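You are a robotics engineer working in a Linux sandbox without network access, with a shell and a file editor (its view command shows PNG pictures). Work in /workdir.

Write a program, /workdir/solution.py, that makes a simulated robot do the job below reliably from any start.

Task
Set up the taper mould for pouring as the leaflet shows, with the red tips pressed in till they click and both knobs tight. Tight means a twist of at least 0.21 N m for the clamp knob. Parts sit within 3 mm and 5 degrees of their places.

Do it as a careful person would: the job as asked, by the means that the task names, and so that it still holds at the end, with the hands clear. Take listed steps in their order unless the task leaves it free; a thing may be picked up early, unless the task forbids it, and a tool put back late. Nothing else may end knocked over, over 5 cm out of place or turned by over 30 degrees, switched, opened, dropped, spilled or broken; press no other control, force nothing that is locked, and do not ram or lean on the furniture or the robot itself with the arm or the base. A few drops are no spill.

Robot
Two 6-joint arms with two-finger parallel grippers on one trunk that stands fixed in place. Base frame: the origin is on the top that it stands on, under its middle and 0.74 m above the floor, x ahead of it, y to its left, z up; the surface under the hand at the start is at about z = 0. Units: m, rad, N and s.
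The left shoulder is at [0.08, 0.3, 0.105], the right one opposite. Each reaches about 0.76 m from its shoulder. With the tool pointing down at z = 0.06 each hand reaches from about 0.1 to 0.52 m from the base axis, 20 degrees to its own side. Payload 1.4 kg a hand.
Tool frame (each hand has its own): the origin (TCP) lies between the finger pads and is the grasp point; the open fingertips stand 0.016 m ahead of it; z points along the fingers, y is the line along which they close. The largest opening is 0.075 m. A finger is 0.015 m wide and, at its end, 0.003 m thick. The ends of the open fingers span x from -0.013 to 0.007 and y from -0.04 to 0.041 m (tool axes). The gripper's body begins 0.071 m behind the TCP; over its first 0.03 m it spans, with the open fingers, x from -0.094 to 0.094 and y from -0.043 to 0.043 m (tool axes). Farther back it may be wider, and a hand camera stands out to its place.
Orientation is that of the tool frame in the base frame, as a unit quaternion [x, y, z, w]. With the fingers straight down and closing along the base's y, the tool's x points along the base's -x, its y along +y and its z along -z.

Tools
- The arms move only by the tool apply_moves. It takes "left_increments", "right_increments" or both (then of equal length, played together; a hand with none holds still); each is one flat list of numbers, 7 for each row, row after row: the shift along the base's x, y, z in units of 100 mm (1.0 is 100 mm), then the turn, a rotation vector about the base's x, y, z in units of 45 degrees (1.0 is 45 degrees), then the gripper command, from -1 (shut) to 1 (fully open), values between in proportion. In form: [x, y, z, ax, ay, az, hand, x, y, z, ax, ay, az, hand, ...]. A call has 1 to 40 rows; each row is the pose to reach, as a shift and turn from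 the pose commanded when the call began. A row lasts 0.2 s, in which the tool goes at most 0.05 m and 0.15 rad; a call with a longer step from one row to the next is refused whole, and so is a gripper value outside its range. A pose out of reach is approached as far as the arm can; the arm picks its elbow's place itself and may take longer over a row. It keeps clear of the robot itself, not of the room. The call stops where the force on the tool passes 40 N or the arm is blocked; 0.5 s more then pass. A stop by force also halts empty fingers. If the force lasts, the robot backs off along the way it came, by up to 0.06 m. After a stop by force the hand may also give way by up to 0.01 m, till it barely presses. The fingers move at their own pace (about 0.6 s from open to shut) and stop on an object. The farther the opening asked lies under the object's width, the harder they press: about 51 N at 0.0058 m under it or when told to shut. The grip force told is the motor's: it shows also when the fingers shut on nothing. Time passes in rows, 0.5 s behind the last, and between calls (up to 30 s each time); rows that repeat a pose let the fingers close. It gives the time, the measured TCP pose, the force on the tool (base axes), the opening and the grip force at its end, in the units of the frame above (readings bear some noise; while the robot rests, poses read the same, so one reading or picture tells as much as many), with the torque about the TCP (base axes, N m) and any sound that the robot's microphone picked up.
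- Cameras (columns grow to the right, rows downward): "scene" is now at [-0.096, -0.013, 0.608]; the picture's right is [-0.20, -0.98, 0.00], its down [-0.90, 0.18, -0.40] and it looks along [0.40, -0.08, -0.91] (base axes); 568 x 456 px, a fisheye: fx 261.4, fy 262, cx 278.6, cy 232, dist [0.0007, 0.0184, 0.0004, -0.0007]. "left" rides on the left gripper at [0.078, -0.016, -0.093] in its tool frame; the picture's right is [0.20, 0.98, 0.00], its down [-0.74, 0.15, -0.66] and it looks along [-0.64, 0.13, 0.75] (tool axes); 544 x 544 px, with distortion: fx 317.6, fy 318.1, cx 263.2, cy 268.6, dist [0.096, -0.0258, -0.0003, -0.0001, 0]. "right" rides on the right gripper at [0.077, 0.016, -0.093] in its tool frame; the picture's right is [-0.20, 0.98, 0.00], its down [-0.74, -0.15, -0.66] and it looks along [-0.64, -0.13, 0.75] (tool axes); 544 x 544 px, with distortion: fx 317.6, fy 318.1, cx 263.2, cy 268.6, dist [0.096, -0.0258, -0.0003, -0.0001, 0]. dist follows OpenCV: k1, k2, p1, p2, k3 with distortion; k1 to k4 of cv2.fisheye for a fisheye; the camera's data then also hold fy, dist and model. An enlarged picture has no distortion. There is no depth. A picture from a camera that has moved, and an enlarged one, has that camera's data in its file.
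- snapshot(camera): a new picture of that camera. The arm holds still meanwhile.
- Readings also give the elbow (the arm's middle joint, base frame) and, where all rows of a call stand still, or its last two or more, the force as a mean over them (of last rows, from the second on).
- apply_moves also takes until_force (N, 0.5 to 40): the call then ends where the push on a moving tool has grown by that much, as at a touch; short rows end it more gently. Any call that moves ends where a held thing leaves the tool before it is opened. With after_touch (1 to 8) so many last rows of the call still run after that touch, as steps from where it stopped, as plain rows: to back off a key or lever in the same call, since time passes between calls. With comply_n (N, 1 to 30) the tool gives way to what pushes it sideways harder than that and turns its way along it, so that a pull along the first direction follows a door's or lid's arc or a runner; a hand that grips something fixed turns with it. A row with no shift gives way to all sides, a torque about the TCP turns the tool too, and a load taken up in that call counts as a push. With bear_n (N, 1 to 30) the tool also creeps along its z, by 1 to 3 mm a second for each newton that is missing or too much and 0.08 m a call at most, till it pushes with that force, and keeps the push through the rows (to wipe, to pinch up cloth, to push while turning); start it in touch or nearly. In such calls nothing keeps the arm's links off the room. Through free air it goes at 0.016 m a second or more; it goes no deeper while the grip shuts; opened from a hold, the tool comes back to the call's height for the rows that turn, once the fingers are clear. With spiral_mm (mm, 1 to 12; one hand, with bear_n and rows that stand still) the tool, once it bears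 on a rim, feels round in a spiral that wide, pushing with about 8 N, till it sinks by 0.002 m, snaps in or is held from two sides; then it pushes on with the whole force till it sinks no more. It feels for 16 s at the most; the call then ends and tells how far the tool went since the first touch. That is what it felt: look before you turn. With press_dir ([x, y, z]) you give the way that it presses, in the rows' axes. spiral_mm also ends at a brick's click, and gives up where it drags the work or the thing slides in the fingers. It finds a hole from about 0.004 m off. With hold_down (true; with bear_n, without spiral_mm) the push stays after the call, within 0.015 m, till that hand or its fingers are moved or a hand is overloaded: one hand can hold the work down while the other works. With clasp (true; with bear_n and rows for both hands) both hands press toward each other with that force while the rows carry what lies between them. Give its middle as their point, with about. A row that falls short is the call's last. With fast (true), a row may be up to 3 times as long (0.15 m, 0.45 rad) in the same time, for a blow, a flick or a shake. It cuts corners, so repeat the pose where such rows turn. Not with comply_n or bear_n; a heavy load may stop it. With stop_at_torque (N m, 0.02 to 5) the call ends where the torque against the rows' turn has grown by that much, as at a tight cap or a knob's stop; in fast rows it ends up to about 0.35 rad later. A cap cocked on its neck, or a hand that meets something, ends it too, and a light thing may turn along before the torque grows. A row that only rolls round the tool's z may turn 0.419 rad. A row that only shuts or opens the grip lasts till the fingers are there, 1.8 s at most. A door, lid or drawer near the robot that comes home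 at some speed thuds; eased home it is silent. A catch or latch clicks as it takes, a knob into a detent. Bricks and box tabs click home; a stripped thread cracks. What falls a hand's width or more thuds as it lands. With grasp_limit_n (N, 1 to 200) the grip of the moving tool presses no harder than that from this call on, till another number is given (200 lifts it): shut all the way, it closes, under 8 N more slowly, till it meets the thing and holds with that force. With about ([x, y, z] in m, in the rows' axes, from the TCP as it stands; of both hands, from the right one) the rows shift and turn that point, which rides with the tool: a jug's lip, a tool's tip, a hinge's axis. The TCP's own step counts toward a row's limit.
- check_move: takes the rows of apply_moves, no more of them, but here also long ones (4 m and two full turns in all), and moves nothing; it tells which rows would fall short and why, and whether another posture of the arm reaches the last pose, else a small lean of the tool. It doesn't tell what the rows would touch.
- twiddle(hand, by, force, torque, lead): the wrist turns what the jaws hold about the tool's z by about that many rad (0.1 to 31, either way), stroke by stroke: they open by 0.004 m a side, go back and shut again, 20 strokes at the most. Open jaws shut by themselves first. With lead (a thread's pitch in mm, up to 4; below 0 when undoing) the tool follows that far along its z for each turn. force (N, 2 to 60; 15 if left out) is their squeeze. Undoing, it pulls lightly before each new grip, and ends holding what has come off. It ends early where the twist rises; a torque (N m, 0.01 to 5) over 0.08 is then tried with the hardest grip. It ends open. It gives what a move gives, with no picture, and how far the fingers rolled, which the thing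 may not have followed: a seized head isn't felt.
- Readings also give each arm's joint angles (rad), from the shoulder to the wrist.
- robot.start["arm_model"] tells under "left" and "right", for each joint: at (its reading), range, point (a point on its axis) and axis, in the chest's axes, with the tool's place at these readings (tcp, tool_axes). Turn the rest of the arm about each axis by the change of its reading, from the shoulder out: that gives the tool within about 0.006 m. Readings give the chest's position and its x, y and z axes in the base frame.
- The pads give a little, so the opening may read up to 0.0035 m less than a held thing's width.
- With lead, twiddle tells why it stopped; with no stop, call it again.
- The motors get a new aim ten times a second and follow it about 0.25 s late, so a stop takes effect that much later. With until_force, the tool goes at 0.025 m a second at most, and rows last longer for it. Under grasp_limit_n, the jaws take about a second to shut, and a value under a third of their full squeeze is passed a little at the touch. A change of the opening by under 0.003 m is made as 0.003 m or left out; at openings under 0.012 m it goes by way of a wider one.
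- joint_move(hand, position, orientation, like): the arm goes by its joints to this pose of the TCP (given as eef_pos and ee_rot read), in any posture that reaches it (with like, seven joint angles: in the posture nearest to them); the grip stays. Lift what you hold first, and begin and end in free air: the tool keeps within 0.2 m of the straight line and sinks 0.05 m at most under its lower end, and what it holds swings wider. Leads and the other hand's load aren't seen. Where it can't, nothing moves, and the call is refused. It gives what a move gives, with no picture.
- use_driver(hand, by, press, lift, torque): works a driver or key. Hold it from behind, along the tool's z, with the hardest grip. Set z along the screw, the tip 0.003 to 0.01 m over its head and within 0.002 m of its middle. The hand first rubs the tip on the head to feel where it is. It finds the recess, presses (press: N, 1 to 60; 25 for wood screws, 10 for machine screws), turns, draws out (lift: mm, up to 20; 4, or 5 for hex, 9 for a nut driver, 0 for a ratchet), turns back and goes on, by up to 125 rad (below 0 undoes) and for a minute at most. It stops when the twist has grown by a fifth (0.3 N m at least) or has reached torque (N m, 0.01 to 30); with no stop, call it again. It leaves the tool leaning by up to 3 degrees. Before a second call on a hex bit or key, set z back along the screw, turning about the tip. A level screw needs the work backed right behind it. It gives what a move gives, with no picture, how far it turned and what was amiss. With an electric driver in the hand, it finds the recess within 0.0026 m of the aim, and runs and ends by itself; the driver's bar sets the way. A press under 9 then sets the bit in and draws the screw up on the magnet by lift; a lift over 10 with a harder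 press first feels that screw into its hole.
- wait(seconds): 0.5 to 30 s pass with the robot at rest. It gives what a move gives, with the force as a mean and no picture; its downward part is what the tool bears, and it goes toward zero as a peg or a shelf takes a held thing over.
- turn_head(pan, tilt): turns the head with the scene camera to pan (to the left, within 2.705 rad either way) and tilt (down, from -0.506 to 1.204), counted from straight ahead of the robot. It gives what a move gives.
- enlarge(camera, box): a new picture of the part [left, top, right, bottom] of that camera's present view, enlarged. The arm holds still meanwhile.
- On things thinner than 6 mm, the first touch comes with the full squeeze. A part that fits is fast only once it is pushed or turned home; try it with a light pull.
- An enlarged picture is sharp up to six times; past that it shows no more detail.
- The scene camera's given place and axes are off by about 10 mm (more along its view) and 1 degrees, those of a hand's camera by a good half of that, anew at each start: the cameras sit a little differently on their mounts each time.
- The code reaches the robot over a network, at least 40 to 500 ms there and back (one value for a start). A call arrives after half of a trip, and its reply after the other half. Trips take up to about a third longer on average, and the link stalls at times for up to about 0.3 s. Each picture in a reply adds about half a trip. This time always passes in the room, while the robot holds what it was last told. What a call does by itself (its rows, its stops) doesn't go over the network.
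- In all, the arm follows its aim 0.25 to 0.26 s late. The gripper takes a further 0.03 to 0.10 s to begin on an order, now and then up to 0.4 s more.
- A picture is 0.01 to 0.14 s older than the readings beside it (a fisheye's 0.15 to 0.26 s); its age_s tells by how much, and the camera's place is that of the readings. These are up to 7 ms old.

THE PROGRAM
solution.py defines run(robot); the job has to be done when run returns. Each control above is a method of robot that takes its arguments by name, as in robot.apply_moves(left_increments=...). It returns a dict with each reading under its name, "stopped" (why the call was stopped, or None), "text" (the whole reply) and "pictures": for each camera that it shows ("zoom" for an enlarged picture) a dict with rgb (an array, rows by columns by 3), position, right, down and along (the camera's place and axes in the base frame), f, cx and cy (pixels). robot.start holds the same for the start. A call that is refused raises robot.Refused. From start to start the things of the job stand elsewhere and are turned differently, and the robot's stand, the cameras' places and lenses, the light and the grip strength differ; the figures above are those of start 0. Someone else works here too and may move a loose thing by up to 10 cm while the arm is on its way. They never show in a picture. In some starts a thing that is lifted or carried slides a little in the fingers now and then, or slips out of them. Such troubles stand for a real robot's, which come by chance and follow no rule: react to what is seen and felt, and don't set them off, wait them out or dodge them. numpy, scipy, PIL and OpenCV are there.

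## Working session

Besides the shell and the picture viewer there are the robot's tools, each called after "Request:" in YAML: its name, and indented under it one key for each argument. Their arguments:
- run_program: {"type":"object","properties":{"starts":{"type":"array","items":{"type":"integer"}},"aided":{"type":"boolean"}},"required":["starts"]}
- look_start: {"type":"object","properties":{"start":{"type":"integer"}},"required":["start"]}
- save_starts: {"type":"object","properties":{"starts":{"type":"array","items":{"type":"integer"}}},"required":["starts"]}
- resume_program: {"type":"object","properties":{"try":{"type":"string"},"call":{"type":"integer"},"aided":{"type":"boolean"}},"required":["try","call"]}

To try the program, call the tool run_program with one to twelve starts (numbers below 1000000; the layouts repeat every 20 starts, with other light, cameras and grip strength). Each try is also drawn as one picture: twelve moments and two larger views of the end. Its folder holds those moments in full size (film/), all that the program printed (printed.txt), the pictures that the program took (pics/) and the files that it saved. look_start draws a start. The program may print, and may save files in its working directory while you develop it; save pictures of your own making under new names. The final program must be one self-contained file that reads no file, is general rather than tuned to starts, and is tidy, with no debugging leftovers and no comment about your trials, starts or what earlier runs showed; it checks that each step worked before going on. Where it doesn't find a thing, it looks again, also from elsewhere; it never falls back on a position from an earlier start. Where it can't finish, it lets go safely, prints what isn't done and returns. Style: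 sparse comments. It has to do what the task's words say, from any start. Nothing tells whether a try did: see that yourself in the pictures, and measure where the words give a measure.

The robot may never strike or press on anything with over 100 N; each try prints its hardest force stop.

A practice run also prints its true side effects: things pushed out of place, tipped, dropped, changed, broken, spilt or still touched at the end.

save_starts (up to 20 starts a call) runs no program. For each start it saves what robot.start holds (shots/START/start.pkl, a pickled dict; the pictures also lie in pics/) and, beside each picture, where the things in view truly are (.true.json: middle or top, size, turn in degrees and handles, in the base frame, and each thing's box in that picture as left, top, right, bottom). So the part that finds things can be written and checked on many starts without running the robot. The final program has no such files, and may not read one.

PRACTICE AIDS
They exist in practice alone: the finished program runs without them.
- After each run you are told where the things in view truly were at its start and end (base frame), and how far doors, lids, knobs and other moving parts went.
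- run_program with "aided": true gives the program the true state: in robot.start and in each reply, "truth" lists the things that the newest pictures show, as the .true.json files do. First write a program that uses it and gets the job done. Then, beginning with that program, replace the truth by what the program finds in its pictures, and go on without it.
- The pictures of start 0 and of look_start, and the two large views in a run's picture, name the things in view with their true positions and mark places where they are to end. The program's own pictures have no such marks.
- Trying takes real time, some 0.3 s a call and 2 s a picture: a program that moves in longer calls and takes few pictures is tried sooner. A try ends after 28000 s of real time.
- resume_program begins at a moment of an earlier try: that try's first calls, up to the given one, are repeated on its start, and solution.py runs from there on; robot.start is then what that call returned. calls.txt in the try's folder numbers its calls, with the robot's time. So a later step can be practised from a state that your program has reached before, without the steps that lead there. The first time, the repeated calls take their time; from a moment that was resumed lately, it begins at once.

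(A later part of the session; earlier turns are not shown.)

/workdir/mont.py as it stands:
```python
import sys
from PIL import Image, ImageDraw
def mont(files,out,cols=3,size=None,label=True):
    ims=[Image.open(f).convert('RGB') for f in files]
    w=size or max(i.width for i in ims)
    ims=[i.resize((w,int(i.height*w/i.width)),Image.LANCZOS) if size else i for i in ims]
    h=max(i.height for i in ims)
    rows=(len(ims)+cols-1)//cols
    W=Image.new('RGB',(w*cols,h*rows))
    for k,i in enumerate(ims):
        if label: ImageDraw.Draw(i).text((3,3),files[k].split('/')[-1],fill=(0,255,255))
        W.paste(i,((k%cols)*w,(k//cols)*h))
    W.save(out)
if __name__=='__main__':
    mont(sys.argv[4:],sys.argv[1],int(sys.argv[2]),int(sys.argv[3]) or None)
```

```bash
cd /workdir; cat runs/004*/printed.txt | cut -c1-600; ls runs/004*/pics | head -20; cat runs/004*/calls.txt | head
```

```text
/workdir/runs/004_start0 ['.link', 'solution.py', 'printed.txt', 'pics'] 2 3.13.15 (main, Aug  5 2026, 12:25:43) [GCC 15.3.0]
True
[0, 0, 0] 0.52 1.0 [0.396, -0.2954, 0.12] [0.001, 1.0, 0.003, -0.017] [0.5, 0.3, -0.5] [0.009, 0.457, 0.0, 1.286, 1.433, 1.564, 0.01] []
time: 1.0
left_eef_pos: [0.3971, 0.2953, 0.1136]
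left_ee_rot: [-0.001, 1.0, -0.004, -0.008]
left_ft_force: [-0.8, -0.3, 0.4]
left_mean force: [0.31, -0.16, 0.02]
left_moment: [0.02, 0.0, 0.03]
left_finger_gap: 0.075
left_grip_force: 0.1
left_joint angles: [0.009, 0.442, 0.0, 1.332, 1.384, 1.562, 0.01]
left_elbow: [0.193, 0.299, 0.344]
right_eef_pos: [0.396, -0.2954, 0.12]
right_ee_rot: [0.001, 1.0, 0.003, -0.017]
right_ft_force: [0.5, 0.3, -0.5]
right_mean force: [0.0, 0.16, 0.2]
right_moment: [0.0, 0.04, 0.0]
right_finger_gap: 0.075
right_grip_force: 0.1
right_joint angles: [0.009, 0.457, 0.0, 1.286, 1.433, 1.564, 0.01]
right_elbow: [0.197, -0.299, 0.342]
right joints allow a turn about the tool's z of: [2.094, -2.094]
chest position: [-0.0001, 0.0, 0.1049]
chest axes: [[1.0, 0.0, 0.0], [0.0, 1.0, 0.0], [0.0, 0.0, 1.0]]
head pan, tilt: [-0.201, 1.154]
{'stopped': <class 'NoneType'>, 'text': <class 'str'>, 'time': <class 'float'>, 'left_eef_pos': <class 'list'>, 'left_ee_rot': <class 'list'>, 'left_ft_force': <class 'list'>, 'left_mean force': <class 'list'>, 'left_moment': <class 'list'>, 'left_finger_gap': <class 'float'>, 'left_grip_force': <class 'float'>, 'left_joint angles': <class 'list'>, 'left_elbow': <class 'list'>, 'right_eef_pos': <class 'list'>, 'right_ee_rot': <class 'list'>, 'right_ft_force': <class 'list'>, 'right_mean force': <class 'list'>, 'right_moment': <class 'list'>, 'right_finger_gap': <class 'float'>, 'right_grip_for
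<class 'dict'> {}
[0, 0, 0.04] 0.52 1.9 [0.395, -0.2959, 0.1443] [0.001, 1.0, 0.004, -0.015] [-1.8, 0.1, -1.4] [0.009, 0.461, 0.0, 1.185, 1.525, 1.564, 0.01] []
[0, 0, 0] 0.47 2.9 [0.3951, -0.2959, 0.1443] [0.001, 1.0, 0.004, -0.015] [-2.6, 0.6, -1.0] [0.009, 0.461, 0.0, 1.185, 1.525, 1.564, 0.01] []
[0.001, 0, 0] 0.4 3.6 [0.3964, -0.2956, 0.1456] [0.001, 1.0, 0.003, -0.013] [-3.0, -0.1, -2.0] [0.009, 0.464, 0.0, 1.173, 1.531, 1.564, 0.01] []
[0.001, 0, 0] 0.4 4.4 [0.3966, -0.2954, 0.1452] [0.001, 1.0, 0.003, -0.013] [-2.4, -0.4, -0.2] [0.009, 0.466, 0.0, 1.173, 1.529, 1.564, 0.01] []
[0.001, 0, 0] 0.4 5.2 [0.3966, -0.2954, 0.1453] [0.001, 1.0, 0.003, -0.013] [-2.2, -0.5, -1.6] [0.009, 0.466, 0.0, 1.173, 1.529, 1.564, 0.01] []
[0.001, 0, 0] 0.67 6.0 [0.3981, -0.2956, 0.1442] [0.001, 1.0, 0.003, -0.013] [0.6, 0.1, 0.7] [0.007, 0.471, 0.0, 1.169, 1.527, 1.564, 0.01] []
[0.001, 0, 0] 0.38 6.7 [0.398, -0.2949, 0.1443] [0.001, 1.0, 0.003, -0.013] [-2.6, -0.6, -1.3] [0.01, 0.471, 0.0, 1.168, 1.529, 1.564, 0.01] []
[0.001, 0, 0] 0.39 7.5 [0.3984, -0.2949, 0.1436] [0.0, 1.0, 0.003, -0.014] [-1.4, 0.7, -0.7] [0.01, 0.473, 0.0, 1.168, 1.529, 1.564, 0.01] []
[0.001, 0, 0] 0.38 8.2 [0.3992, -0.2952, 0.1438] [0.0, 1.0, 0.004, -0.013] [-2.6, -0.1, -1.0] [0.01, 0.476, 0.0, 1.162, 1.529, 1.564, 0.01] []
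[0.001, 0, 0] 0.38 9.0 [0.4007, -0.2953, 0.1438] [0.001, 1.0, 0.003, -0.012] [-2.5, -0.4, -1.2] [0.009, 0.48, 0.0, 1.155, 1.529, 1.564, 0.01] []
[-0.001, 0, 0] 0.39 9.7 [0.4008, -0.2952, 0.1438] [0.001, 1.0, 0.003, -0.011] [-0.3, 0.1, -0.2] [0.009, 0.48, 0.0, 1.155, 1.529, 1.564, 0.01] []
[-0.001, 0, 0] 0.39 10.5 [0.4007, -0.2952, 0.1438] [0.001, 1.0, 0.003, -0.011] [0.0, 0.4, -0.7] [0.009, 0.48, 0.0, 1.155, 1.529, 1.564, 0.01] []
[-0.001, 0, 0] 0.63 11.2 [0.4008, -0.295, 0.1438] [0.001, 1.0, 0.003, -0.011] [1.4, -0.5, 0.3] [0.009, 0.48, 0.0, 1.157, 1.529, 1.564, 0.01] []
[-0.001, 0, 0] 0.39 12.0 [0.4006, -0.2948, 0.1438] [0.0, 1.0, 0.003, -0.011] [0.4, 0.0, -0.2] [0.01, 0.48, 0.0, 1.157, 1.529, 1.564, 0.01] []
[-0.001, 0, 0] 0.4 12.8 [0.3994, -0.2954, 0.1426] [0.001, 1.0, 0.004, -0.015] [3.0, -0.6, 2.1] [0.009, 0.478, 0.0, 1.164, 1.527, 1.564, 0.01] []
[-0.001, 0, 0] 0.41 13.5 [0.3986, -0.2947, 0.1418] [0.0, 1.0, 0.003, -0.017] [4.1, 0.1, 0.6] [0.01, 0.478, 0.0, 1.169, 1.527, 1.564, 0.01] []
[-0.001, 0, 0] 0.41 14.3 [0.3984, -0.2949, 0.1417] [0.0, 1.0, 0.003, -0.017] [2.3, 0.2, 0.3] [0.01, 0.478, 0.0, 1.169, 1.527, 1.564, 0.01] []
[-0.001, 0, 0] 0.4 15.0 [0.3972, -0.2953, 0.1411] [0.001, 1.0, 0.004, -0.019] [1.1, 0.6, 0.1] [0.009, 0.478, 0.0, 1.175, 1.529, 1.564, 0.01] []
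[-0.001, 0, 0] 0.39 15.8 [0.3972, -0.2953, 0.1411] [0.001, 1.0, 0.004, -0.019] [2.1, -0.4, 1.1] [0.009, 0.478, 0.0, 1.175, 1.529, 1.564, 0.01] []
[-0.001, 0, 0] 0.63 16.6 [0.3962, -0.2953, 0.1408] [0.001, 1.0, 0.004, -0.02] [3.3, -0.5, 1.1] [0.009, 0.475, 0.0, 1.178, 1.527, 1.564, 0.01] []
[-0.001, 0, 0] 0.4 17.3 [0.3949, -0.2952, 0.1407] [0.001, 1.0, 0.004, -0.022] [2.6, 0.2, 0.9] [0.01, 0.471, 0.0, 1.187, 1.527, 1.564, 0.01] []
[-0.001, 0, 0] 0.39 18.1 [0.3923, -0.2955, 0.1406] [0.001, 1.0, 0.004, -0.024] [3.4, 1.0, 0.4] [0.009, 0.464, 0.0, 1.199, 1.527, 1.564, 0.01] []
2.487351894378662 time: 23.6
left_eef_pos: [0.3971, 0.2954, 0.1136]
left_ee_rot: [-0.001, 1.0, -0.004, -0.008]
left_ft_force: [0.3, 0.1, -0.6]
left_mean force: [0.04, 0.02, 0.0]
left_moment: [0.02, 0.04, -0.03]
left_finger_gap: 0.075
left_grip_force: 0.1
left_joint angles: [0.009, 0.442, 0.0, 1.332, 1.384, 1.562, 0.01]
left_elbow: [0.193, 0.299, 0.344]
right_eef_pos: [0.3921, -0.2955, 0.1406]
right_ee_rot: [0.001, 1.0, 0.004, -0.024]
right_ft_force: [1.8, 0.4, 1.0]
right_mean force: [2.75, -0.03, 1.08]
right_moment: [-0.01, 0.02, -0.01]
right_finger_gap: 0.075
right_grip_force: 0.0
right_joint angles: [0.009, 0.463, 0.0, 1.199, 1.527, 1.564, 0.01]
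right_elbow: [0.198, -0.2988, 0.3411]
chest position: [-0.0001, 0.0, 0.1049]
chest axes: [[1.0, 0.0, 0.0], [0.0, 1.0, 0.0], [0.0, 0.0, 1.0]]
head pan, tilt: [-0.201, 1.154]
0.6986870765686035 taken
0.09571385383605957 {'stopped': None, 'text': 'right hand would fall short: row 1 (row 1: joint 4 at its end (1 is at the shoulder); short by 0.097 m and 0.0 rad; no clear posture reaches the last pose from here; it does with the tool turned by [0.367, -0.367, -0.017] rad about the base axes)', 'right hand would fall short': 'row 1 (row 1: joint 4 at its end (1 is at the shoulder); short by 0.097 m and 0.0 rad; no clear posture reaches the last pose from here; it does with the tool turned by [0.367, -0.367, -0.017] rad about the base axes)', 'pictures': {}}
000_left.json
000_left.png
000_right.json
000_right.png
000_scene.json
000_scene.png
029_right.json
029_right.png
1 1.0 s apply_moves
2 1.9 s apply_moves
3 2.9 s apply_moves
4 3.6 s apply_moves
5 4.4 s apply_moves
6 5.2 s apply_moves
7 6.0 s apply_moves
8 6.7 s apply_moves
9 7.5 s apply_moves
10 8.2 s apply_moves
```

```bash
cd /workdir; python3 - <<'E'
import pickle, numpy as np
np.set_printoptions(precision=4,suppress=True,linewidth=200)
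for s in [0,1,2,3,11,15,17]:
    st=pickle.load(open(f'shots/{s}/start.pkl','rb'))
    for h in ['left','right']:
        m=st['arm_model'][h]; P=np.array(m['point']); A=np.array(m['axis']); R=np.array(m['tool_axes']); t=np.array(m['tcp'])
        up=P[3]-P[1]; fo=P[4]-P[3]
        print(s,h,np.array(m['at']),'|',np.linalg.norm(up).round(4),np.linalg.norm(fo).round(4), R@(P[4]-t),R@(P[5]-t),R@(P[6]-t), R@A[5], R@A[6])
    for c in ['left','right','scene']:
        p=st['pictures'][c]; 
        if c!='scene':
            from scipy.spatial.transform import Rotation as Ro
            Rt=Ro.from_quat(st[c+'_ee_rot']).as_matrix()
            print('   ',c,Rt.T@(p['position']-np.array(st[c+'_eef_pos'])),Rt.T@p['right'],Rt.T@p['along'],p['f'],p['fy'],p['cx'],p['cy'],p['dist'],p['rgb'].shape)
        else: print('   ',c,p['f'],p['fy'],p['cx'],p['cy'],p['dist'],p['rgb'].shape)
E
pip list 2>/dev/null | head -40; which gcc g++ cc; free -g
```

```text
0 left [0.008  0.4416 0.     1.3313 1.3839 1.5629 0.0098] | 0.264 0.2523 [-0.044  -0.0005 -0.2403] [-0.0835 -0.0003 -0.1663] [-0.044  0.    -0.131] [-1.     -0.0099 -0.    ] [-0.     -0.     -1.0001]
0 right [0.008  0.4578 0.     1.2863 1.4322 1.5642 0.0105] | 0.264 0.2523 [-0.0441  0.0005 -0.2403] [-0.0836  0.0004 -0.1663] [-0.0441  0.     -0.131 ] [ 1.     -0.0105 -0.0001] [0. 0. 1.]
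    left [ 0.0769 -0.0177 -0.0933] [ 0.2025  0.9792 -0.0007] [-0.6432  0.1335  0.754 ] 317.6 318.1 263.2 268.6 [ 0.096  -0.0258 -0.0003 -0.0001  0.    ] (544, 544, 3)
    right [ 0.0771  0.0162 -0.0937] [-0.2033  0.9791 -0.0007] [-0.6422 -0.1329  0.7549] 317.6 318.1 263.2 268.6 [ 0.096  -0.0258 -0.0003 -0.0001  0.    ] (544, 544, 3)
    scene 261.4 262.0 278.6 232.0 [ 0.0007  0.0184  0.0004 -0.0007] (456, 568, 3)
1 left [0.0094 0.4438 0.     1.3046 1.4064 1.5635 0.0117] | 0.2641 0.2522 [-0.044  -0.0006 -0.2403] [-0.0835 -0.0005 -0.1663] [-0.0441 -0.0001 -0.131 ] [-1.     -0.0117 -0.    ] [-0. -0. -1.]
1 right [0.0089 0.4444 0.     1.2847 1.4277 1.564  0.0161] | 0.264 0.2523 [-0.044   0.0005 -0.2403] [-0.0836  0.0006 -0.1663] [-0.044 -0.    -0.131] [ 0.9999 -0.016   0.    ] [ 0.     -0.      1.0001]
    left [ 0.0789 -0.0162 -0.0933] [ 0.2029  0.9792 -0.0001] [-0.6435  0.1334  0.7537] 317.6 318.1 263.2 268.6 [ 0.096  -0.0258 -0.0003 -0.0001  0.    ] (544, 544, 3)
    right [ 0.0775  0.0158 -0.0936] [-0.203   0.9792  0.0017] [-0.6436 -0.1348  0.7534] 317.6 318.1 263.2 268.6 [ 0.096  -0.0258 -0.0003 -0.0001  0.    ] (544, 544, 3)
    scene 261.4 262.0 278.6 232.0 [ 0.0007  0.0184  0.0004 -0.0007] (456, 568, 3)
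2 left [-0.5957  0.1052  0.      1.7055  1.3259  1.5656 -0.5894] | 0.2641 0.2522 [-0.0442 -0.0003 -0.2403] [-0.0768  0.0219 -0.1663] [-0.0439 -0.0001 -0.131 ] [-0.8313  0.5559  0.    ] [-0.      0.     -1.0001]
2 right [0.01   0.0899 0.     1.7291 1.3544 1.5661 0.0138] | 0.2641 0.2522 [-0.044   0.0004 -0.2403] [-0.0835  0.0006 -0.1662] [-0.044  0.    -0.131] [ 1.     -0.0139 -0.    ] [ 0. -0.  1.]
    left [ 0.0793 -0.0162 -0.0932] [0.1986 0.98   0.0009] [-0.6431  0.1296  0.7547] 317.6 318.1 263.2 268.6 [ 0.096  -0.0258 -0.0003 -0.0001  0.    ] (544, 544, 3)
    right [ 0.0774  0.0158 -0.0935] [-0.2049  0.9788  0.0011] [-0.6435 -0.1355  0.7534] 317.6 318.1 263.2 268.6 [ 0.096  -0.0258 -0.0003 -0.0001  0.    ] (544, 544, 3)
    scene 261.4 262.0 278.6 232.0 [ 0.0007  0.0184  0.0004 -0.0007] (456, 568, 3)
3 left [0.0101 0.4412 0.     1.3635 1.3481 1.56   0.0094] | 0.2641 0.2522 [-0.044  -0.0009 -0.2402] [-0.0835 -0.0004 -0.1663] [-0.044  -0.0001 -0.131 ] [-0.9999 -0.0094  0.    ] [ 0.  0. -1.]
3 right [0.01   0.0873 0.     1.7424 1.3341 1.5666 0.0162] | 0.264 0.2523 [-0.044   0.0003 -0.2402] [-0.0834  0.0007 -0.1663] [-0.044 -0.    -0.131] [ 0.9998 -0.0163 -0.    ] [ 0.     -0.      0.9999]
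    left [ 0.077  -0.0144 -0.0933] [0.2038 0.979  0.0006] [-0.6423  0.1331  0.7548] 317.6 318.1 263.2 268.6 [ 0.096  -0.0258 -0.0003 -0.0001  0.    ] (544, 544, 3)
    right [ 0.0776  0.016  -0.0938] [-0.202   0.9794  0.0003] [-0.6431 -0.1329  0.7541] 317.6 318.1 263.2 268.6 [ 0.096  -0.0258 -0.0003 -0.0001  0.    ] (544, 544, 3)
    scene 261.4 262.0 278.6 232.0 [ 0.0007  0.0184  0.0004 -0.0007] (456, 568, 3)
11 left [0.0094 0.4419 0.     1.3348 1.3977 1.5601 0.0106] | 0.2641 0.2523 [-0.044  -0.0008 -0.2403] [-0.0835 -0.0004 -0.1663] [-0.044 -0.    -0.131] [-1.     -0.0107 -0.    ] [-0.      0.0001 -1.    ]
11 right [-1.0336  0.3936  0.      1.3868  1.3514  1.5771 -1.027 ] | 0.264 0.2522 [-0.0436 -0.0002 -0.2402] [-0.0645 -0.0338 -0.1662] [-0.044  -0.     -0.1309] [0.5176 0.8557 0.    ] [ 0.     -0.      0.9999]
    left [ 0.0771 -0.0176 -0.0933] [ 0.2023  0.9793 -0.0002] [-0.6445  0.1333  0.753 ] 317.6 318.1 263.2 268.6 [ 0.096  -0.0258 -0.0003 -0.0001  0.    ] (544, 544, 3)
    right [ 0.0773  0.016  -0.0936] [-0.2038  0.9791 -0.0014] [-0.6428 -0.1328  0.7545] 317.6 318.1 263.2 268.6 [ 0.096  -0.0258 -0.0003 -0.0001  0.    ] (544, 544, 3)
    scene 261.4 262.0 278.6 232.0 [ 0.0007  0.0184  0.0004 -0.0007] (456, 568, 3)
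15 left [-0.4644  0.1206  0.      1.7115  1.3017  1.5701 -0.4555] | 0.264 0.2522 [-0.044  -0.0001 -0.2403] [-0.0795  0.0174 -0.1663] [-0.044 -0.    -0.131] [-0.898  0.44   0.   ] [ 0.     -0.     -1.0001]
15 right [0.0096 0.4608 0.     1.2867 1.4287 1.5628 0.0018] | 0.264 0.2522 [-0.044   0.0007 -0.2403] [-0.0835  0.0001 -0.1663] [-0.044   0.0001 -0.131 ] [ 1.0001 -0.0017  0.    ] [ 0.     -0.      1.0001]
    left [ 0.0767 -0.0148 -0.0935] [ 0.2044  0.979  -0.0006] [-0.6421  0.1344  0.7548] 317.6 318.1 263.2 268.6 [ 0.096  -0.0258 -0.0003 -0.0001  0.    ] (544, 544, 3)
    right [ 0.0776  0.0161 -0.0934] [-0.2004  0.9797 -0.0015] [-0.6443 -0.1306  0.7536] 317.6 318.1 263.2 268.6 [ 0.096  -0.0258 -0.0003 -0.0001  0.    ] (544, 544, 3)
    scene 261.4 262.0 278.6 232.0 [ 0.0007  0.0184  0.0004 -0.0007] (456, 568, 3)
17 left [0.0091 0.4458 0.     1.2879 1.4219 1.5617 0.011 ] | 0.264 0.2523 [-0.044  -0.0006 -0.2404] [-0.0836 -0.0003 -0.1663] [-0.0441  0.     -0.131 ] [-1.    -0.011 -0.   ] [-0.     -0.     -1.0001]
17 right [0.2168 0.4374 0.     1.2903 1.4329 1.5715 0.1993] | 0.264 0.2522 [-0.044  -0.0001 -0.2403] [-0.0827  0.0078 -0.1663] [-0.044  0.    -0.131] [ 0.9802 -0.1979 -0.    ] [-0.  0.  1.]
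    left [ 0.0785 -0.0145 -0.0936] [0.2021 0.9794 0.0011] [-0.6423  0.1317  0.755 ] 317.6 318.1 263.2 268.6 [ 0.096  -0.0258 -0.0003 -0.0001  0.    ] (544, 544, 3)
    right [ 0.0776  0.016  -0.0936] [-0.2039  0.979  -0.0016] [-0.6439 -0.1329  0.7535] 317.6 318.1 263.2 268.6 [ 0.096  -0.0258 -0.0003 -0.0001  0.    ] (544, 544, 3)
    scene 261.4 262.0 278.6 232.0 [ 0.0007  0.0184  0.0004 -0.0007] (456, 568, 3)
               total        used        free      shared  buff/cache   available
Mem:               3           0           3           0           0           3
Swap:              0           0           0which: no gcc in (/usr/local/sbin:/usr/local/bin:/usr/sbin:/usr/bin:/sbin:/bin)
which: no g++ in (/usr/local/sbin:/usr/local/bin:/usr/sbin:/usr/bin:/sbin:/bin)
which: no cc in (/usr/local/sbin:/usr/local/bin:/usr/sbin:/usr/bin:/sbin:/bin)
```

```bash
mkdir -p /workdir/src /workdir/dev; cd /workdir; cat > src/geo.py <<'E'
import math

import cv2
import numpy as np
from scipy import ndimage
from scipy.spatial.transform import Rotation

# ---------------------------------------------------------------- geometry

UP = np.array([0.0, 0.0, 1.0])
DEG = math.pi / 180


def unit(v):
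    v = np.asarray(v, float)
    return v / np.maximum(np.linalg.norm(v, axis=-1, keepdims=True), 1e-12)


def rot(v):
    return cv2.Rodrigues(np.asarray(v, float))[0]


def rotvec(R):
    return Rotation.from_matrix(R).as_rotvec()


def pose(p=(0, 0, 0), R=None):
    T = np.eye(4)
    T[:3, 3] = p
    if R is not None:
        T[:3, :3] = R
    return T


def flat(x, y, z=0.0, yaw=0.0):
    return pose((x, y, z), rot(UP * yaw))


def inv(T):
    return pose(-T[:3, :3].T @ T[:3, 3], T[:3, :3].T)


def at(T, p):
    return np.asarray(p, float) @ T[:3, :3].T + T[:3, 3]


def step(x):
    return pose(x[:3], rot(x[3:]))


def unstep(T):
    return np.r_[T[:3, 3], rotvec(T[:3, :3])]


def shifted(T, d):
    return pose(T[:3, 3] + d, T[:3, :3])


def turned(T, v, about):
    R = rot(v)
    return pose(about + R @ (T[:3, 3] - about), R @ T[:3, :3])


def yaw_of(T):
    return math.atan2(T[1, 0], T[0, 0])


def wrap(a, period=2 * math.pi):
    return (a + period / 2) % period - period / 2


def aim(p, heading, lean):
    """Tool pose at p with level jaws; the fingers lean from straight down toward heading."""
    return pose(p, rot(UP * heading) @ rot([0, math.pi - lean, 0]))


# ---------------------------------------------------------------- kinematics

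SIDE = {"left": -1.0, "right": 1.0}
UPPER, FORE, CRANK, WRIST = 0.264, 0.25225, 0.2402, 0.074
TOOL = np.array([0.044, 0.0, 0.1663])
LOW = np.array([-2.583, -1.535, 0.035, -1.535, 0.035, -2.059])
HIGH = np.array([3.019, 2.059, 3.054, 1.535, 3.106, 2.059])


def root(hand):
    return np.array([0.06, -0.3 * SIDE[hand], 0.105])


def chain(hand, q):
    """Tool pose, and a point on each joint's axis with that axis."""
    s = SIDE[hand]
    out = np.array([math.cos(s * q[0]), math.sin(s * q[0]), 0.0])
    across = np.array([-out[1], out[0], 0.0])
    points = [root(hand), root(hand) + 0.02 * out]
    pitch = q[1] + q[2] + q[3]
    for length, a in ((UPPER, q[1]), (FORE, q[1] + q[2] - CRANK), (WRIST, pitch)):
        points.append(points[-1] + length * (math.sin(a) * out + math.cos(a) * UP))
    nod = math.cos(pitch) * out - math.sin(pitch) * UP
    R = rot(UP * s * q[0]) @ rot([0, pitch, 0]) @ rot([s * (q[4] - math.pi / 2), 0, 0]) @ rot(UP * s * q[5])
    axes = [s * UP, across, across, across, s * nod, s * R[:, 2]]
    return pose(points[4] + R @ TOOL, R), np.array(points + points[-1:]), np.array(axes)


def fk(hand, q):
    return chain(hand, q)[0]


def jacobian(hand, q):
    T, points, axes = chain(hand, q)
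    return np.vstack([np.cross(axes, T[:3, 3] - points).T, axes.T])


def ik(hand, T, margin=0.0):
    """Joint angles for a tool pose, or None where it is out of reach."""
    s = SIDE[hand]
    w = T[:3, 3] - T[:3, :3] @ TOOL - root(hand)
    swing = math.atan2(w[1], w[0])
    M = rot(-UP * swing) @ T[:3, :3]
    pitch = math.atan2(M[0, 2], M[2, 2]) % (2 * math.pi)
    u = math.hypot(w[0], w[1]) - 0.02 - WRIST * math.sin(pitch)
    v = w[2] - WRIST * math.cos(pitch)
    c = (u * u + v * v - UPPER ** 2 - FORE ** 2) / (2 * UPPER * FORE)
    if abs(c) > 1:
        return None
    bend = math.acos(c)
    q2 = math.atan2(u, v) - math.atan2(FORE * math.sin(bend), UPPER + FORE * c)
    q = np.array([s * swing, q2, bend + CRANK, wrap(pitch - q2 - bend - CRANK),
                  math.pi / 2 - s * math.asin(np.clip(M[1, 2], -1, 1)), s * math.atan2(M[1, 0], M[1, 1])])
    if (q < LOW + margin).any() or (q > HIGH - margin).any() or bend < 6 * margin:
        return None
    return q
E
cat > dev/rec.py <<'E'
import pickle, time, numpy as np
class Rec:
    """dev-only recorder"""
    def __init__(s, robot):
        s.r=robot; s.Refused=robot.Refused; s.start=robot.start; s.f=open('log.pkl','wb'); s.n=0; s.tag=''
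        s.put('start',{},robot.start)
    def put(s,name,kw,r):
        import cv2
        d={k:v for k,v in r.items() if k!='pictures'}
        d['pictures']={c:{k:(v if k!='rgb' else None) for k,v in p.items()} for c,p in r.get('pictures',{}).items()}
        pickle.dump(dict(n=s.n,name=name,kw=kw,r=d,tag=s.tag),s.f); s.f.flush()
    def __getattr__(s,name):
        f=getattr(s.r,name)
        def g(**kw):
            r=f(**kw); s.n+=1; s.put(name,kw,r); return r
        return g
def load(run):
    import glob, cv2
    d=glob.glob(f'/workdir/runs/{run}*')[0] if not str(run).startswith('/') else run
    out=[]
    with open(d+'/log.pkl','rb') as f:
        while True:
            try: out.append(pickle.load(f))
            except EOFError: break
    files=sorted(glob.glob(d+'/pics/*.png'),key=lambda f:int(f.split('/')[-1].split('_')[0]))
    files=[f for f in files if not f.split('/')[-1].startswith('000_')]
    k=0
    for e in out:
        for c,p in e['r']['pictures'].items():
            if e['name']=='start': p['file']=f'{d}/pics/000_{c}.png'
            elif k<len(files): p['file']=files[k]; k+=1
    return out
def pic(e):
    import cv2
    p=dict(list(e['r']['pictures'].values())[0]); p['rgb']=cv2.imread(p['file'])[...,::-1].copy(); return p
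E
python3 - <<'E'
import sys; sys.path.insert(0,'/workdir/src')
from geo import *
import pickle
np.set_printoptions(precision=4,suppress=True,linewidth=200)
for s in [0,2,11,15,17]:
    st=pickle.load(open(f'/workdir/shots/{s}/start.pkl','rb'))
    for h in ['left','right']:
        q=np.array(st['arm_model'][h]['at'])[[0,1,3,4,5,6]]
        T=fk(h,q); Tm=pose(st[h+'_eef_pos'],Rotation.from_quat(st[h+'_ee_rot']).as_matrix())
        print(s,h,unstep(inv(Tm)@T), ik(h,T)-q)
E
```

```text
0 left [-0.0001  0.0001 -0.0001 -0.0003 -0.0007  0.0002] [-0. -0.  0. -0.  0. -0.]
0 right [-0.     -0.     -0.0001 -0.0003  0.0008  0.0006] [-0. -0.  0. -0.  0. -0.]
2 left [ 0.0001 -0.0002  0.0002 -0.0004  0.001   0.0017] [-0.  0.  0. -0.  0. -0.]
2 right [-0.0001  0.      0.0001 -0.0003 -0.0002 -0.0001] [ 0. -0.  0. -0.  0.  0.]
11 left [ 0.0001  0.0001  0.      0.0003 -0.0011  0.0006] [ 0. -0.  0.  0.  0.  0.]
11 right [ 0.0001 -0.0002 -0.0001 -0.0004  0.0004  0.0007] [0. 0. 0. 0. 0. 0.]
15 left [ 0.0002 -0.0002  0.      0.0011  0.0007 -0.0009] [ 0. -0.  0. -0.  0.  0.]
15 right [-0.0002  0.      0.      0.0002 -0.0014 -0.0017] [-0. -0.  0. -0.  0. -0.]
17 left [-0.      0.0001 -0.0001  0.0009  0.0001  0.    ] [ 0. -0.  0.  0.  0.  0.]
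17 right [-0.      0.0002  0.0001 -0.0014 -0.0015  0.0005] [ 0. -0.  0. -0.  0.  0.]
```

```bash
cd /workdir; cat > dev/simple.py <<'E'
import sys; sys.path.insert(0,'/workdir/src'); sys.path.insert(0,'/workdir/dev')
from geo import *
from rec import Rec
class A:
    def __init__(s,robot,h):
        s.r=robot; s.h=h; s.last=robot.start; s.cmd=s.read(); s.g=1
    def q(s): return np.array(s.last[s.h+'_joint angles'])[[0,1,3,4,5,6]]
    def read(s): return pose(s.last[s.h+'_eef_pos'],Rotation.from_quat(s.last[s.h+'_ee_rot']).as_matrix())
    def send(s,Ts,**k):
        for i in range(0,len(Ts),40):
            rows=[]
            for T in Ts[i:i+40]:
                rows+=list((T[:3,3]-s.cmd[:3,3])*10)+list(rotvec(T[:3,:3]@s.cmd[:3,:3].T)/(math.pi/4))+[s.g]
            s.last=s.r.apply_moves(**{s.h+'_increments':[float(x) for x in rows]},**k); s.cmd=T
            if s.last['stopped']: print('STOP',s.last['stopped']); s.cmd=s.read(); return False
        return True
    def goq(s,q1,sp=0.03):
        q0=ik(s.h,s.cmd); n=1
        while True:
            Ts=[fk(s.h,q0+(q1-q0)*i/n) for i in range(n+1)]
            if all(np.linalg.norm(a[:3,3]-b[:3,3])<sp and np.linalg.norm(rotvec(a[:3,:3]@b[:3,:3].T))<0.13 for a,b in zip(Ts,Ts[1:])): break
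            n+=1
        return s.send(Ts[1:])
    def go(s,T): return s.goq(ik(s.h,T))
    def line(s,T,sp=0.02,**k):
        d=T[:3,3]-s.cmd[:3,3]; w=rotvec(T[:3,:3]@s.cmd[:3,:3].T)
        n=int(max(np.linalg.norm(d)/sp,np.linalg.norm(w)/0.12))+1
        return s.send([pose(s.cmd[:3,3]+d*(i+1)/n,rot(w*(i+1)/n)@s.cmd[:3,:3]) for i in range(n)],**k)
def camT(h):
    y=0.016*SIDE[h]; r=unit([-0.203*SIDE[h],0.979,0]); a=unit([-0.643,-0.133*SIDE[h],0.754]); r=unit(r-a*(a@r))
    return pose([0.078,y,-0.0935],np.array([r,np.cross(a,r),a]).T)
def view(h,target,dist,heading,lean,up=0.25):
    T=aim([0,0,0],heading,lean); C=T@camT(h)
    d=C[:3,:3]@unit([0,-up,1])
    return shifted(T,np.array(target)-dist*d-C[:3,3])
E
cat > solution.py <<'E'
import sys; sys.path.insert(0,'/workdir/dev')
from simple import *
def run(robot):
    robot=Rec(robot)
    L,R=A(robot,'left'),A(robot,'right')
    for a in (L,R):
        p=a.cmd[:3,3]
        a.line(aim(p+[0.0,0,0.03],0,0.15)); a.line(aim(p+[0.0,0,0.16],0,0.7))
    park={'left':np.array([-1.0,-0.3,1.6,1.0,1.57,0]),'right':np.array([-1.0,-0.3,1.6,1.0,1.57,0])}
    rng=np.random.default_rng(1)
    base=np.array([0.318,0.047,0.014])
    for a,o in ((L,R),(R,L)):
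        o.goq(np.array([-0.3,-0.3,1.6,1.0,1.57,0]))
        n=0
        while n<22:
            hd=SIDE[a.h]*rng.uniform(-0.2,1.7); ln=rng.uniform(0,0.6); d=rng.uniform(0.27,0.40)
            T=view(a.h,base+[0,rng.uniform(-.05,.05),0],d,hd,ln,rng.uniform(0.2,0.5))
            q=ik(a.h,T,0.04)
            if q is None or T[2,3]<0.19 or T[0,3]>0.42: continue
            n+=1
            a.goq(q); robot.tag=('base',a.h,a.cmd.tolist()); robot.snapshot(camera=a.h); robot.tag=''
    L.goq(np.array([-0.3,-0.3,1.6,1.0,1.57,0]))
    for hd,ln in ((1.57,0.5),(1.57,1.57),(0.0,0.6)):
        R.go(aim([0.2,-0.03,0.25],hd,ln))
        robot.tag=('grip',R.cmd.tolist()); robot.enlarge(camera='scene',box=[200,110,400,310])
E
```

```text
(no output)
```

Request:
run_program:
  starts: [14]

```text
start 14: the program crashed; ended at 86 s after 99 calls; force stops 0; side effects: none; picture: runs/005_start14/film.png
truly, at the start (base frame, m): mould base middle [0.318, 0.047, 0.068], turned -84.0 degrees; mould tube middle [0.392, 0.48, 0.06], turned -90.0 degrees; wick pin middle [0.362, -0.198, 0.085], turned -88.0 degrees; mould tube middle [0.392, 0.432, 0.06], turned -90.0 degrees; wick pin middle [0.363, -0.243, 0.085], turned -88.0 degrees; mould tube middle [0.392, 0.384, 0.06], turned -90.0 degrees; wick pin middle [0.364, -0.288, 0.085], turned -88.0 degrees; mould tube middle [0.392, 0.336, 0.06], turned -90.0 degrees; wick pin middle [0.366, -0.332, 0.085], turned -88.0 degrees; mould tube middle [0.391, 0.288, 0.06], turned -90.0 degrees; wick pin middle [0.367, -0.377, 0.085], turned -88.0 degrees; tube brace middle [0.483, -0.175, 0.017], turned -94.0 degrees; pouring trough middle [0.491, 0.226, 0.014], turned -89.0 degrees; wick bridge middle [0.408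, 0.052, 0.006], turned -90.0 degrees; mould tip middle [0.293, 0.309, 0.012], turned 172.0 degrees; mould tip middle [0.201, 0.367, 0.012], turned 1.0 degrees
truly, at the end (base frame, m): mould base middle [0.318, 0.047, 0.068], turned -84.0 degrees; mould tube middle [0.392, 0.48, 0.06], turned -90.0 degrees; wick pin middle [0.362, -0.198, 0.085], turned -88.0 degrees; mould tube middle [0.392, 0.432, 0.06], turned -90.0 degrees; mould tube middle [0.392, 0.384, 0.06], turned -90.0 degrees; mould tube middle [0.392, 0.336, 0.06], turned -90.0 degrees; mould tube middle [0.391, 0.288, 0.06], turned -90.0 degrees; tube brace middle [0.483, -0.175, 0.017], turned -94.0 degrees; pouring trough middle [0.491, 0.226, 0.014], turned -89.0 degrees; wick bridge middle [0.408, 0.052, 0.006], turned -90.0 degrees; mould tip middle [0.293, 0.309, 0.012], turned 172.0 degrees; mould tip middle [0.328, 0.504, 0.012], turned -122.0 degrees; mould tip middle [0.201, 0.367, 0.012], turned 1.0 degrees; mould tip middle [0.184, 0.05, 0.012], turned -67.0 degrees; mould tip middle [0.39, 0.541, 0.012], turned 10.0 degrees; clamp knob middle [0.22, -0.168, 0.013], turned -97.0 degrees
Traceback (most recent call last):
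  File "solution.py", line 24, in run
    R.go(aim([0.2,-0.03,0.25],hd,ln))
    ~~~~^^^^^^^^^^^^^^^^^^^^^^^^^^^^^
  File "/workdir/dev/simple.py", line 24, in go
    def go(s,T): return s.goq(ik(s.h,T))
                        ~~~~~^^^^^^^^^^^
  File "/workdir/dev/simple.py", line 20, in goq
    Ts=[fk(s.h,q0+(q1-q0)*i/n) for i in range(n+1)]
                   ~~^~~
TypeError: unsupported operand type(s) for -: 'NoneType' and 'float'
```

```bash
cd /workdir; ls runs/005*/pics/*.png | wc -l; python3 mont.py pics/m.png 3 0 $(ls runs/005*/pics/*.png | sed -n '4p;8p;12p;16p;30p;34p;38p;42p;48p')
```

```text
49
```

View /workdir/pics/m.png

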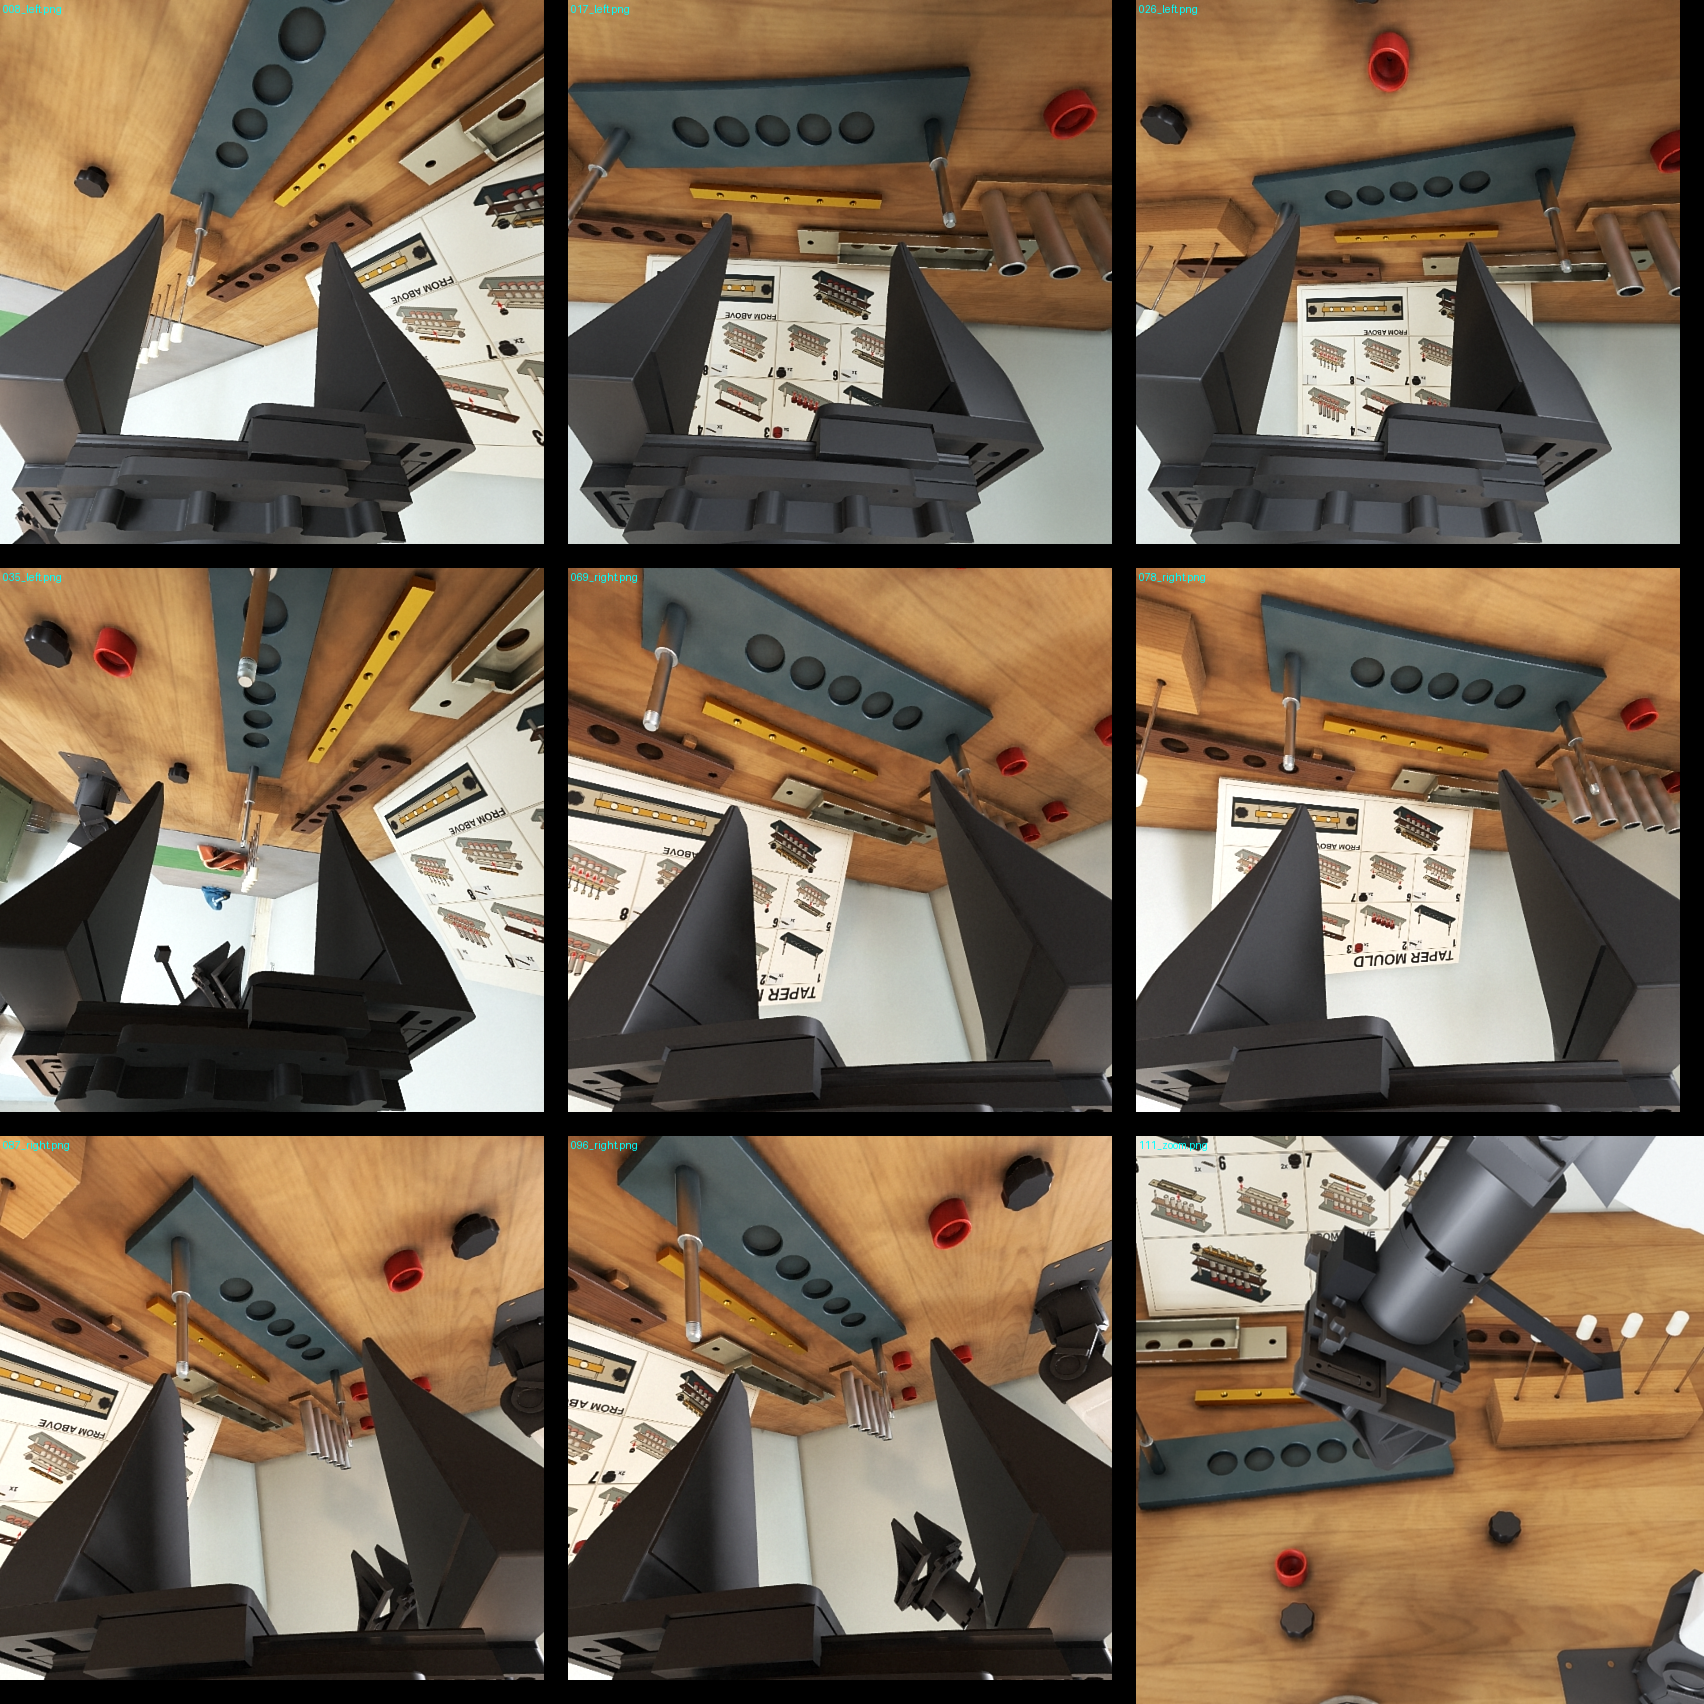

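```bash
cd /workdir; python3 - <<'E'
import pickle
S=set()
for s in range(20):
    st=pickle.load(open(f'shots/{s}/start.pkl','rb'))
    for c,p in st['pictures'].items(): S.add((c,p['f'],p['fy'],p['cx'],p['cy'],tuple(p['dist']),p['rgb'].shape))
print(S)
E
cat > solution.py <<'E'
import sys; sys.path.insert(0,'/workdir/dev')
from simple import *
def proj(p,X):
    d=np.array(X)-p['position']; x,y,z=d@p['right'],d@p['down'],d@p['along']
    x/=z;y/=z; r2=x*x+y*y; k=1+p['dist'][0]*r2+p['dist'][1]*r2*r2
    return p['cx']+p['f']*x*k,p['cy']+p['f']*y*k
def run(robot):
    robot=Rec(robot)
    L,R=A(robot,'left'),A(robot,'right')
    for a in (L,R):
        p=a.cmd[:3,3]
        a.line(aim(p+[0.0,0,0.03],0,0.15)); a.line(aim(p+[0.0,0,0.16],0,0.7))
    park=np.array([-0.3,-0.3,1.6,1.0,1.57,0])
    L.goq(park); R.goq(park)
    rng=np.random.default_rng(2)
    jobs=[(L,'trough',[0.491,0.226,0.014],6,0.17),(L,'trough_end',[0.491,0.11,0.014],3,0.16),(L,'tube',[0.392,0.336,0.08],5,0.17),(L,'tip',[0.293,0.309,0.012],3,0.15),(L,'bridge',[0.408,0.052,0.006],4,0.17),(L,'post',[0.30,0.197,0.11],3,0.16),
          (R,'brace',[0.483,-0.175,0.017],6,0.21),(R,'pin',[0.364,-0.288,0.10],5,0.21),(R,'knob',[0.22,-0.168,0.013],4,0.1),(R,'post',[0.334,-0.102,0.11],3,0.2)]
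    for a,name,X,cnt,zmin in jobs:
        if a is R: L.goq(park)
        n=0;tries=0
        while n<cnt and tries<5000:
            tries+=1
            hd=rng.uniform(-1.7,1.7); ln=rng.uniform(0,0.7); d=rng.uniform(0.16,0.42)
            T=view(a.h,X,d,hd,ln,rng.uniform(0.25,0.5))
            q=ik(a.h,T,0.04)
            if q is None or T[2,3]<zmin or T[0,3]>0.45 or (T@camT(a.h))[2,3]<0.19 or np.linalg.norm(T[:2,3]-root(a.h)[:2])<0.16: continue
            n+=1
            if name=='knob' and n==1: a.goq(park)
            a.goq(q); robot.tag=(name,a.h,a.cmd.tolist()); p=robot.snapshot(camera=a.h)['pictures'][a.h]
            u,v=proj(p,X); w=60 if name in('tip','knob','post','trough_end') else 130
            u=np.clip(u,w,543-w); v=np.clip(v,w,543-w)
            robot.enlarge(camera=a.h,box=[int(u-w),int(v-w),int(u+w),int(v+w)]); robot.tag=''
        if name=='knob': a.goq(park)
        print(name,n)
E
```

```text
{('scene', 261.4, 262.0, 278.6, 232.0, (np.float64(0.0007), np.float64(0.0184), np.float64(0.0004), np.float64(-0.0007)), (456, 568, 3)), ('left', 317.6, 318.1, 263.2, 268.6, (np.float64(0.096), np.float64(-0.0258), np.float64(-0.0003), np.float64(-0.0001), np.float64(0.0)), (544, 544, 3)), ('right', 317.6, 318.1, 263.2, 268.6, (np.float64(0.096), np.float64(-0.0258), np.float64(-0.0003), np.float64(-0.0001), np.float64(0.0)), (544, 544, 3))}
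```

Request:
run_program:
  starts: [14]

```text
start 14: the program ran to its end; ended at 110 s after 138 calls; force stops 0; side effects: none; picture: runs/006_start14/film.png
truly, at the start (base frame, m): mould base middle [0.318, 0.047, 0.068], turned -84.0 degrees; mould tube middle [0.392, 0.48, 0.06], turned -90.0 degrees; wick pin middle [0.362, -0.198, 0.085], turned -88.0 degrees; mould tube middle [0.392, 0.432, 0.06], turned -90.0 degrees; wick pin middle [0.363, -0.243, 0.085], turned -88.0 degrees; mould tube middle [0.392, 0.384, 0.06], turned -90.0 degrees; wick pin middle [0.364, -0.288, 0.085], turned -88.0 degrees; mould tube middle [0.392, 0.336, 0.06], turned -90.0 degrees; wick pin middle [0.366, -0.332, 0.085], turned -88.0 degrees; mould tube middle [0.391, 0.288, 0.06], turned -90.0 degrees; wick pin middle [0.367, -0.377, 0.085], turned -88.0 degrees; tube brace middle [0.483, -0.175, 0.017], turned -94.0 degrees; pouring trough middle [0.491, 0.226, 0.014], turned -89.0 degrees; wick bridge middle [0.408, 0.052, 0.006], turned -90.0 degrees; mould tip middle [0.293, 0.309, 0.012], turned 172.0 degrees; mould tip middle [0.201, 0.367, 0.012], turned 1.0 degrees
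truly, at the end (base frame, m): mould base middle [0.318, 0.047, 0.068], turned -84.0 degrees; mould tube middle [0.392, 0.48, 0.06], turned -90.0 degrees; wick pin middle [0.362, -0.198, 0.085], turned -88.0 degrees; mould tube middle [0.392, 0.432, 0.06], turned -90.0 degrees; wick pin middle [0.363, -0.243, 0.085], turned -88.0 degrees; mould tube middle [0.392, 0.384, 0.06], turned -90.0 degrees; wick pin middle [0.364, -0.288, 0.085], turned -88.0 degrees; mould tube middle [0.392, 0.336, 0.06], turned -90.0 degrees; wick pin middle [0.366, -0.332, 0.085], turned -88.0 degrees; mould tube middle [0.391, 0.288, 0.06], turned -90.0 degrees; wick pin middle [0.367, -0.377, 0.085], turned -88.0 degrees; tube brace middle [0.483, -0.175, 0.017], turned -94.0 degrees; pouring trough middle [0.491, 0.226, 0.014], turned -89.0 degrees; wick bridge middle [0.408, 0.052, 0.006], turned -90.0 degrees; mould tip middle [0.293, 0.309, 0.012], turned 172.0 degrees; mould tip middle [0.328, 0.504, 0.012], turned -122.0 degrees
trough 6
trough_end 3
tube 5
tip 3
bridge 4
post 3
brace 6
pin 5
knob 4
post 3
```

```bash
cd /workdir; python3 mont.py pics/m.png 3 0 $(ls runs/006*/pics/*zoom.png | sed -n '1p;3p;7p;8p;9p;10p;15p;18p;22p');  python3 mont.py pics/m2.png 3 0 $(ls runs/006*/pics/*zoom.png | sed -n '23p;25p;27p;31p;33p;36p;37p;38p;40p')
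```

```text
(no output)
```

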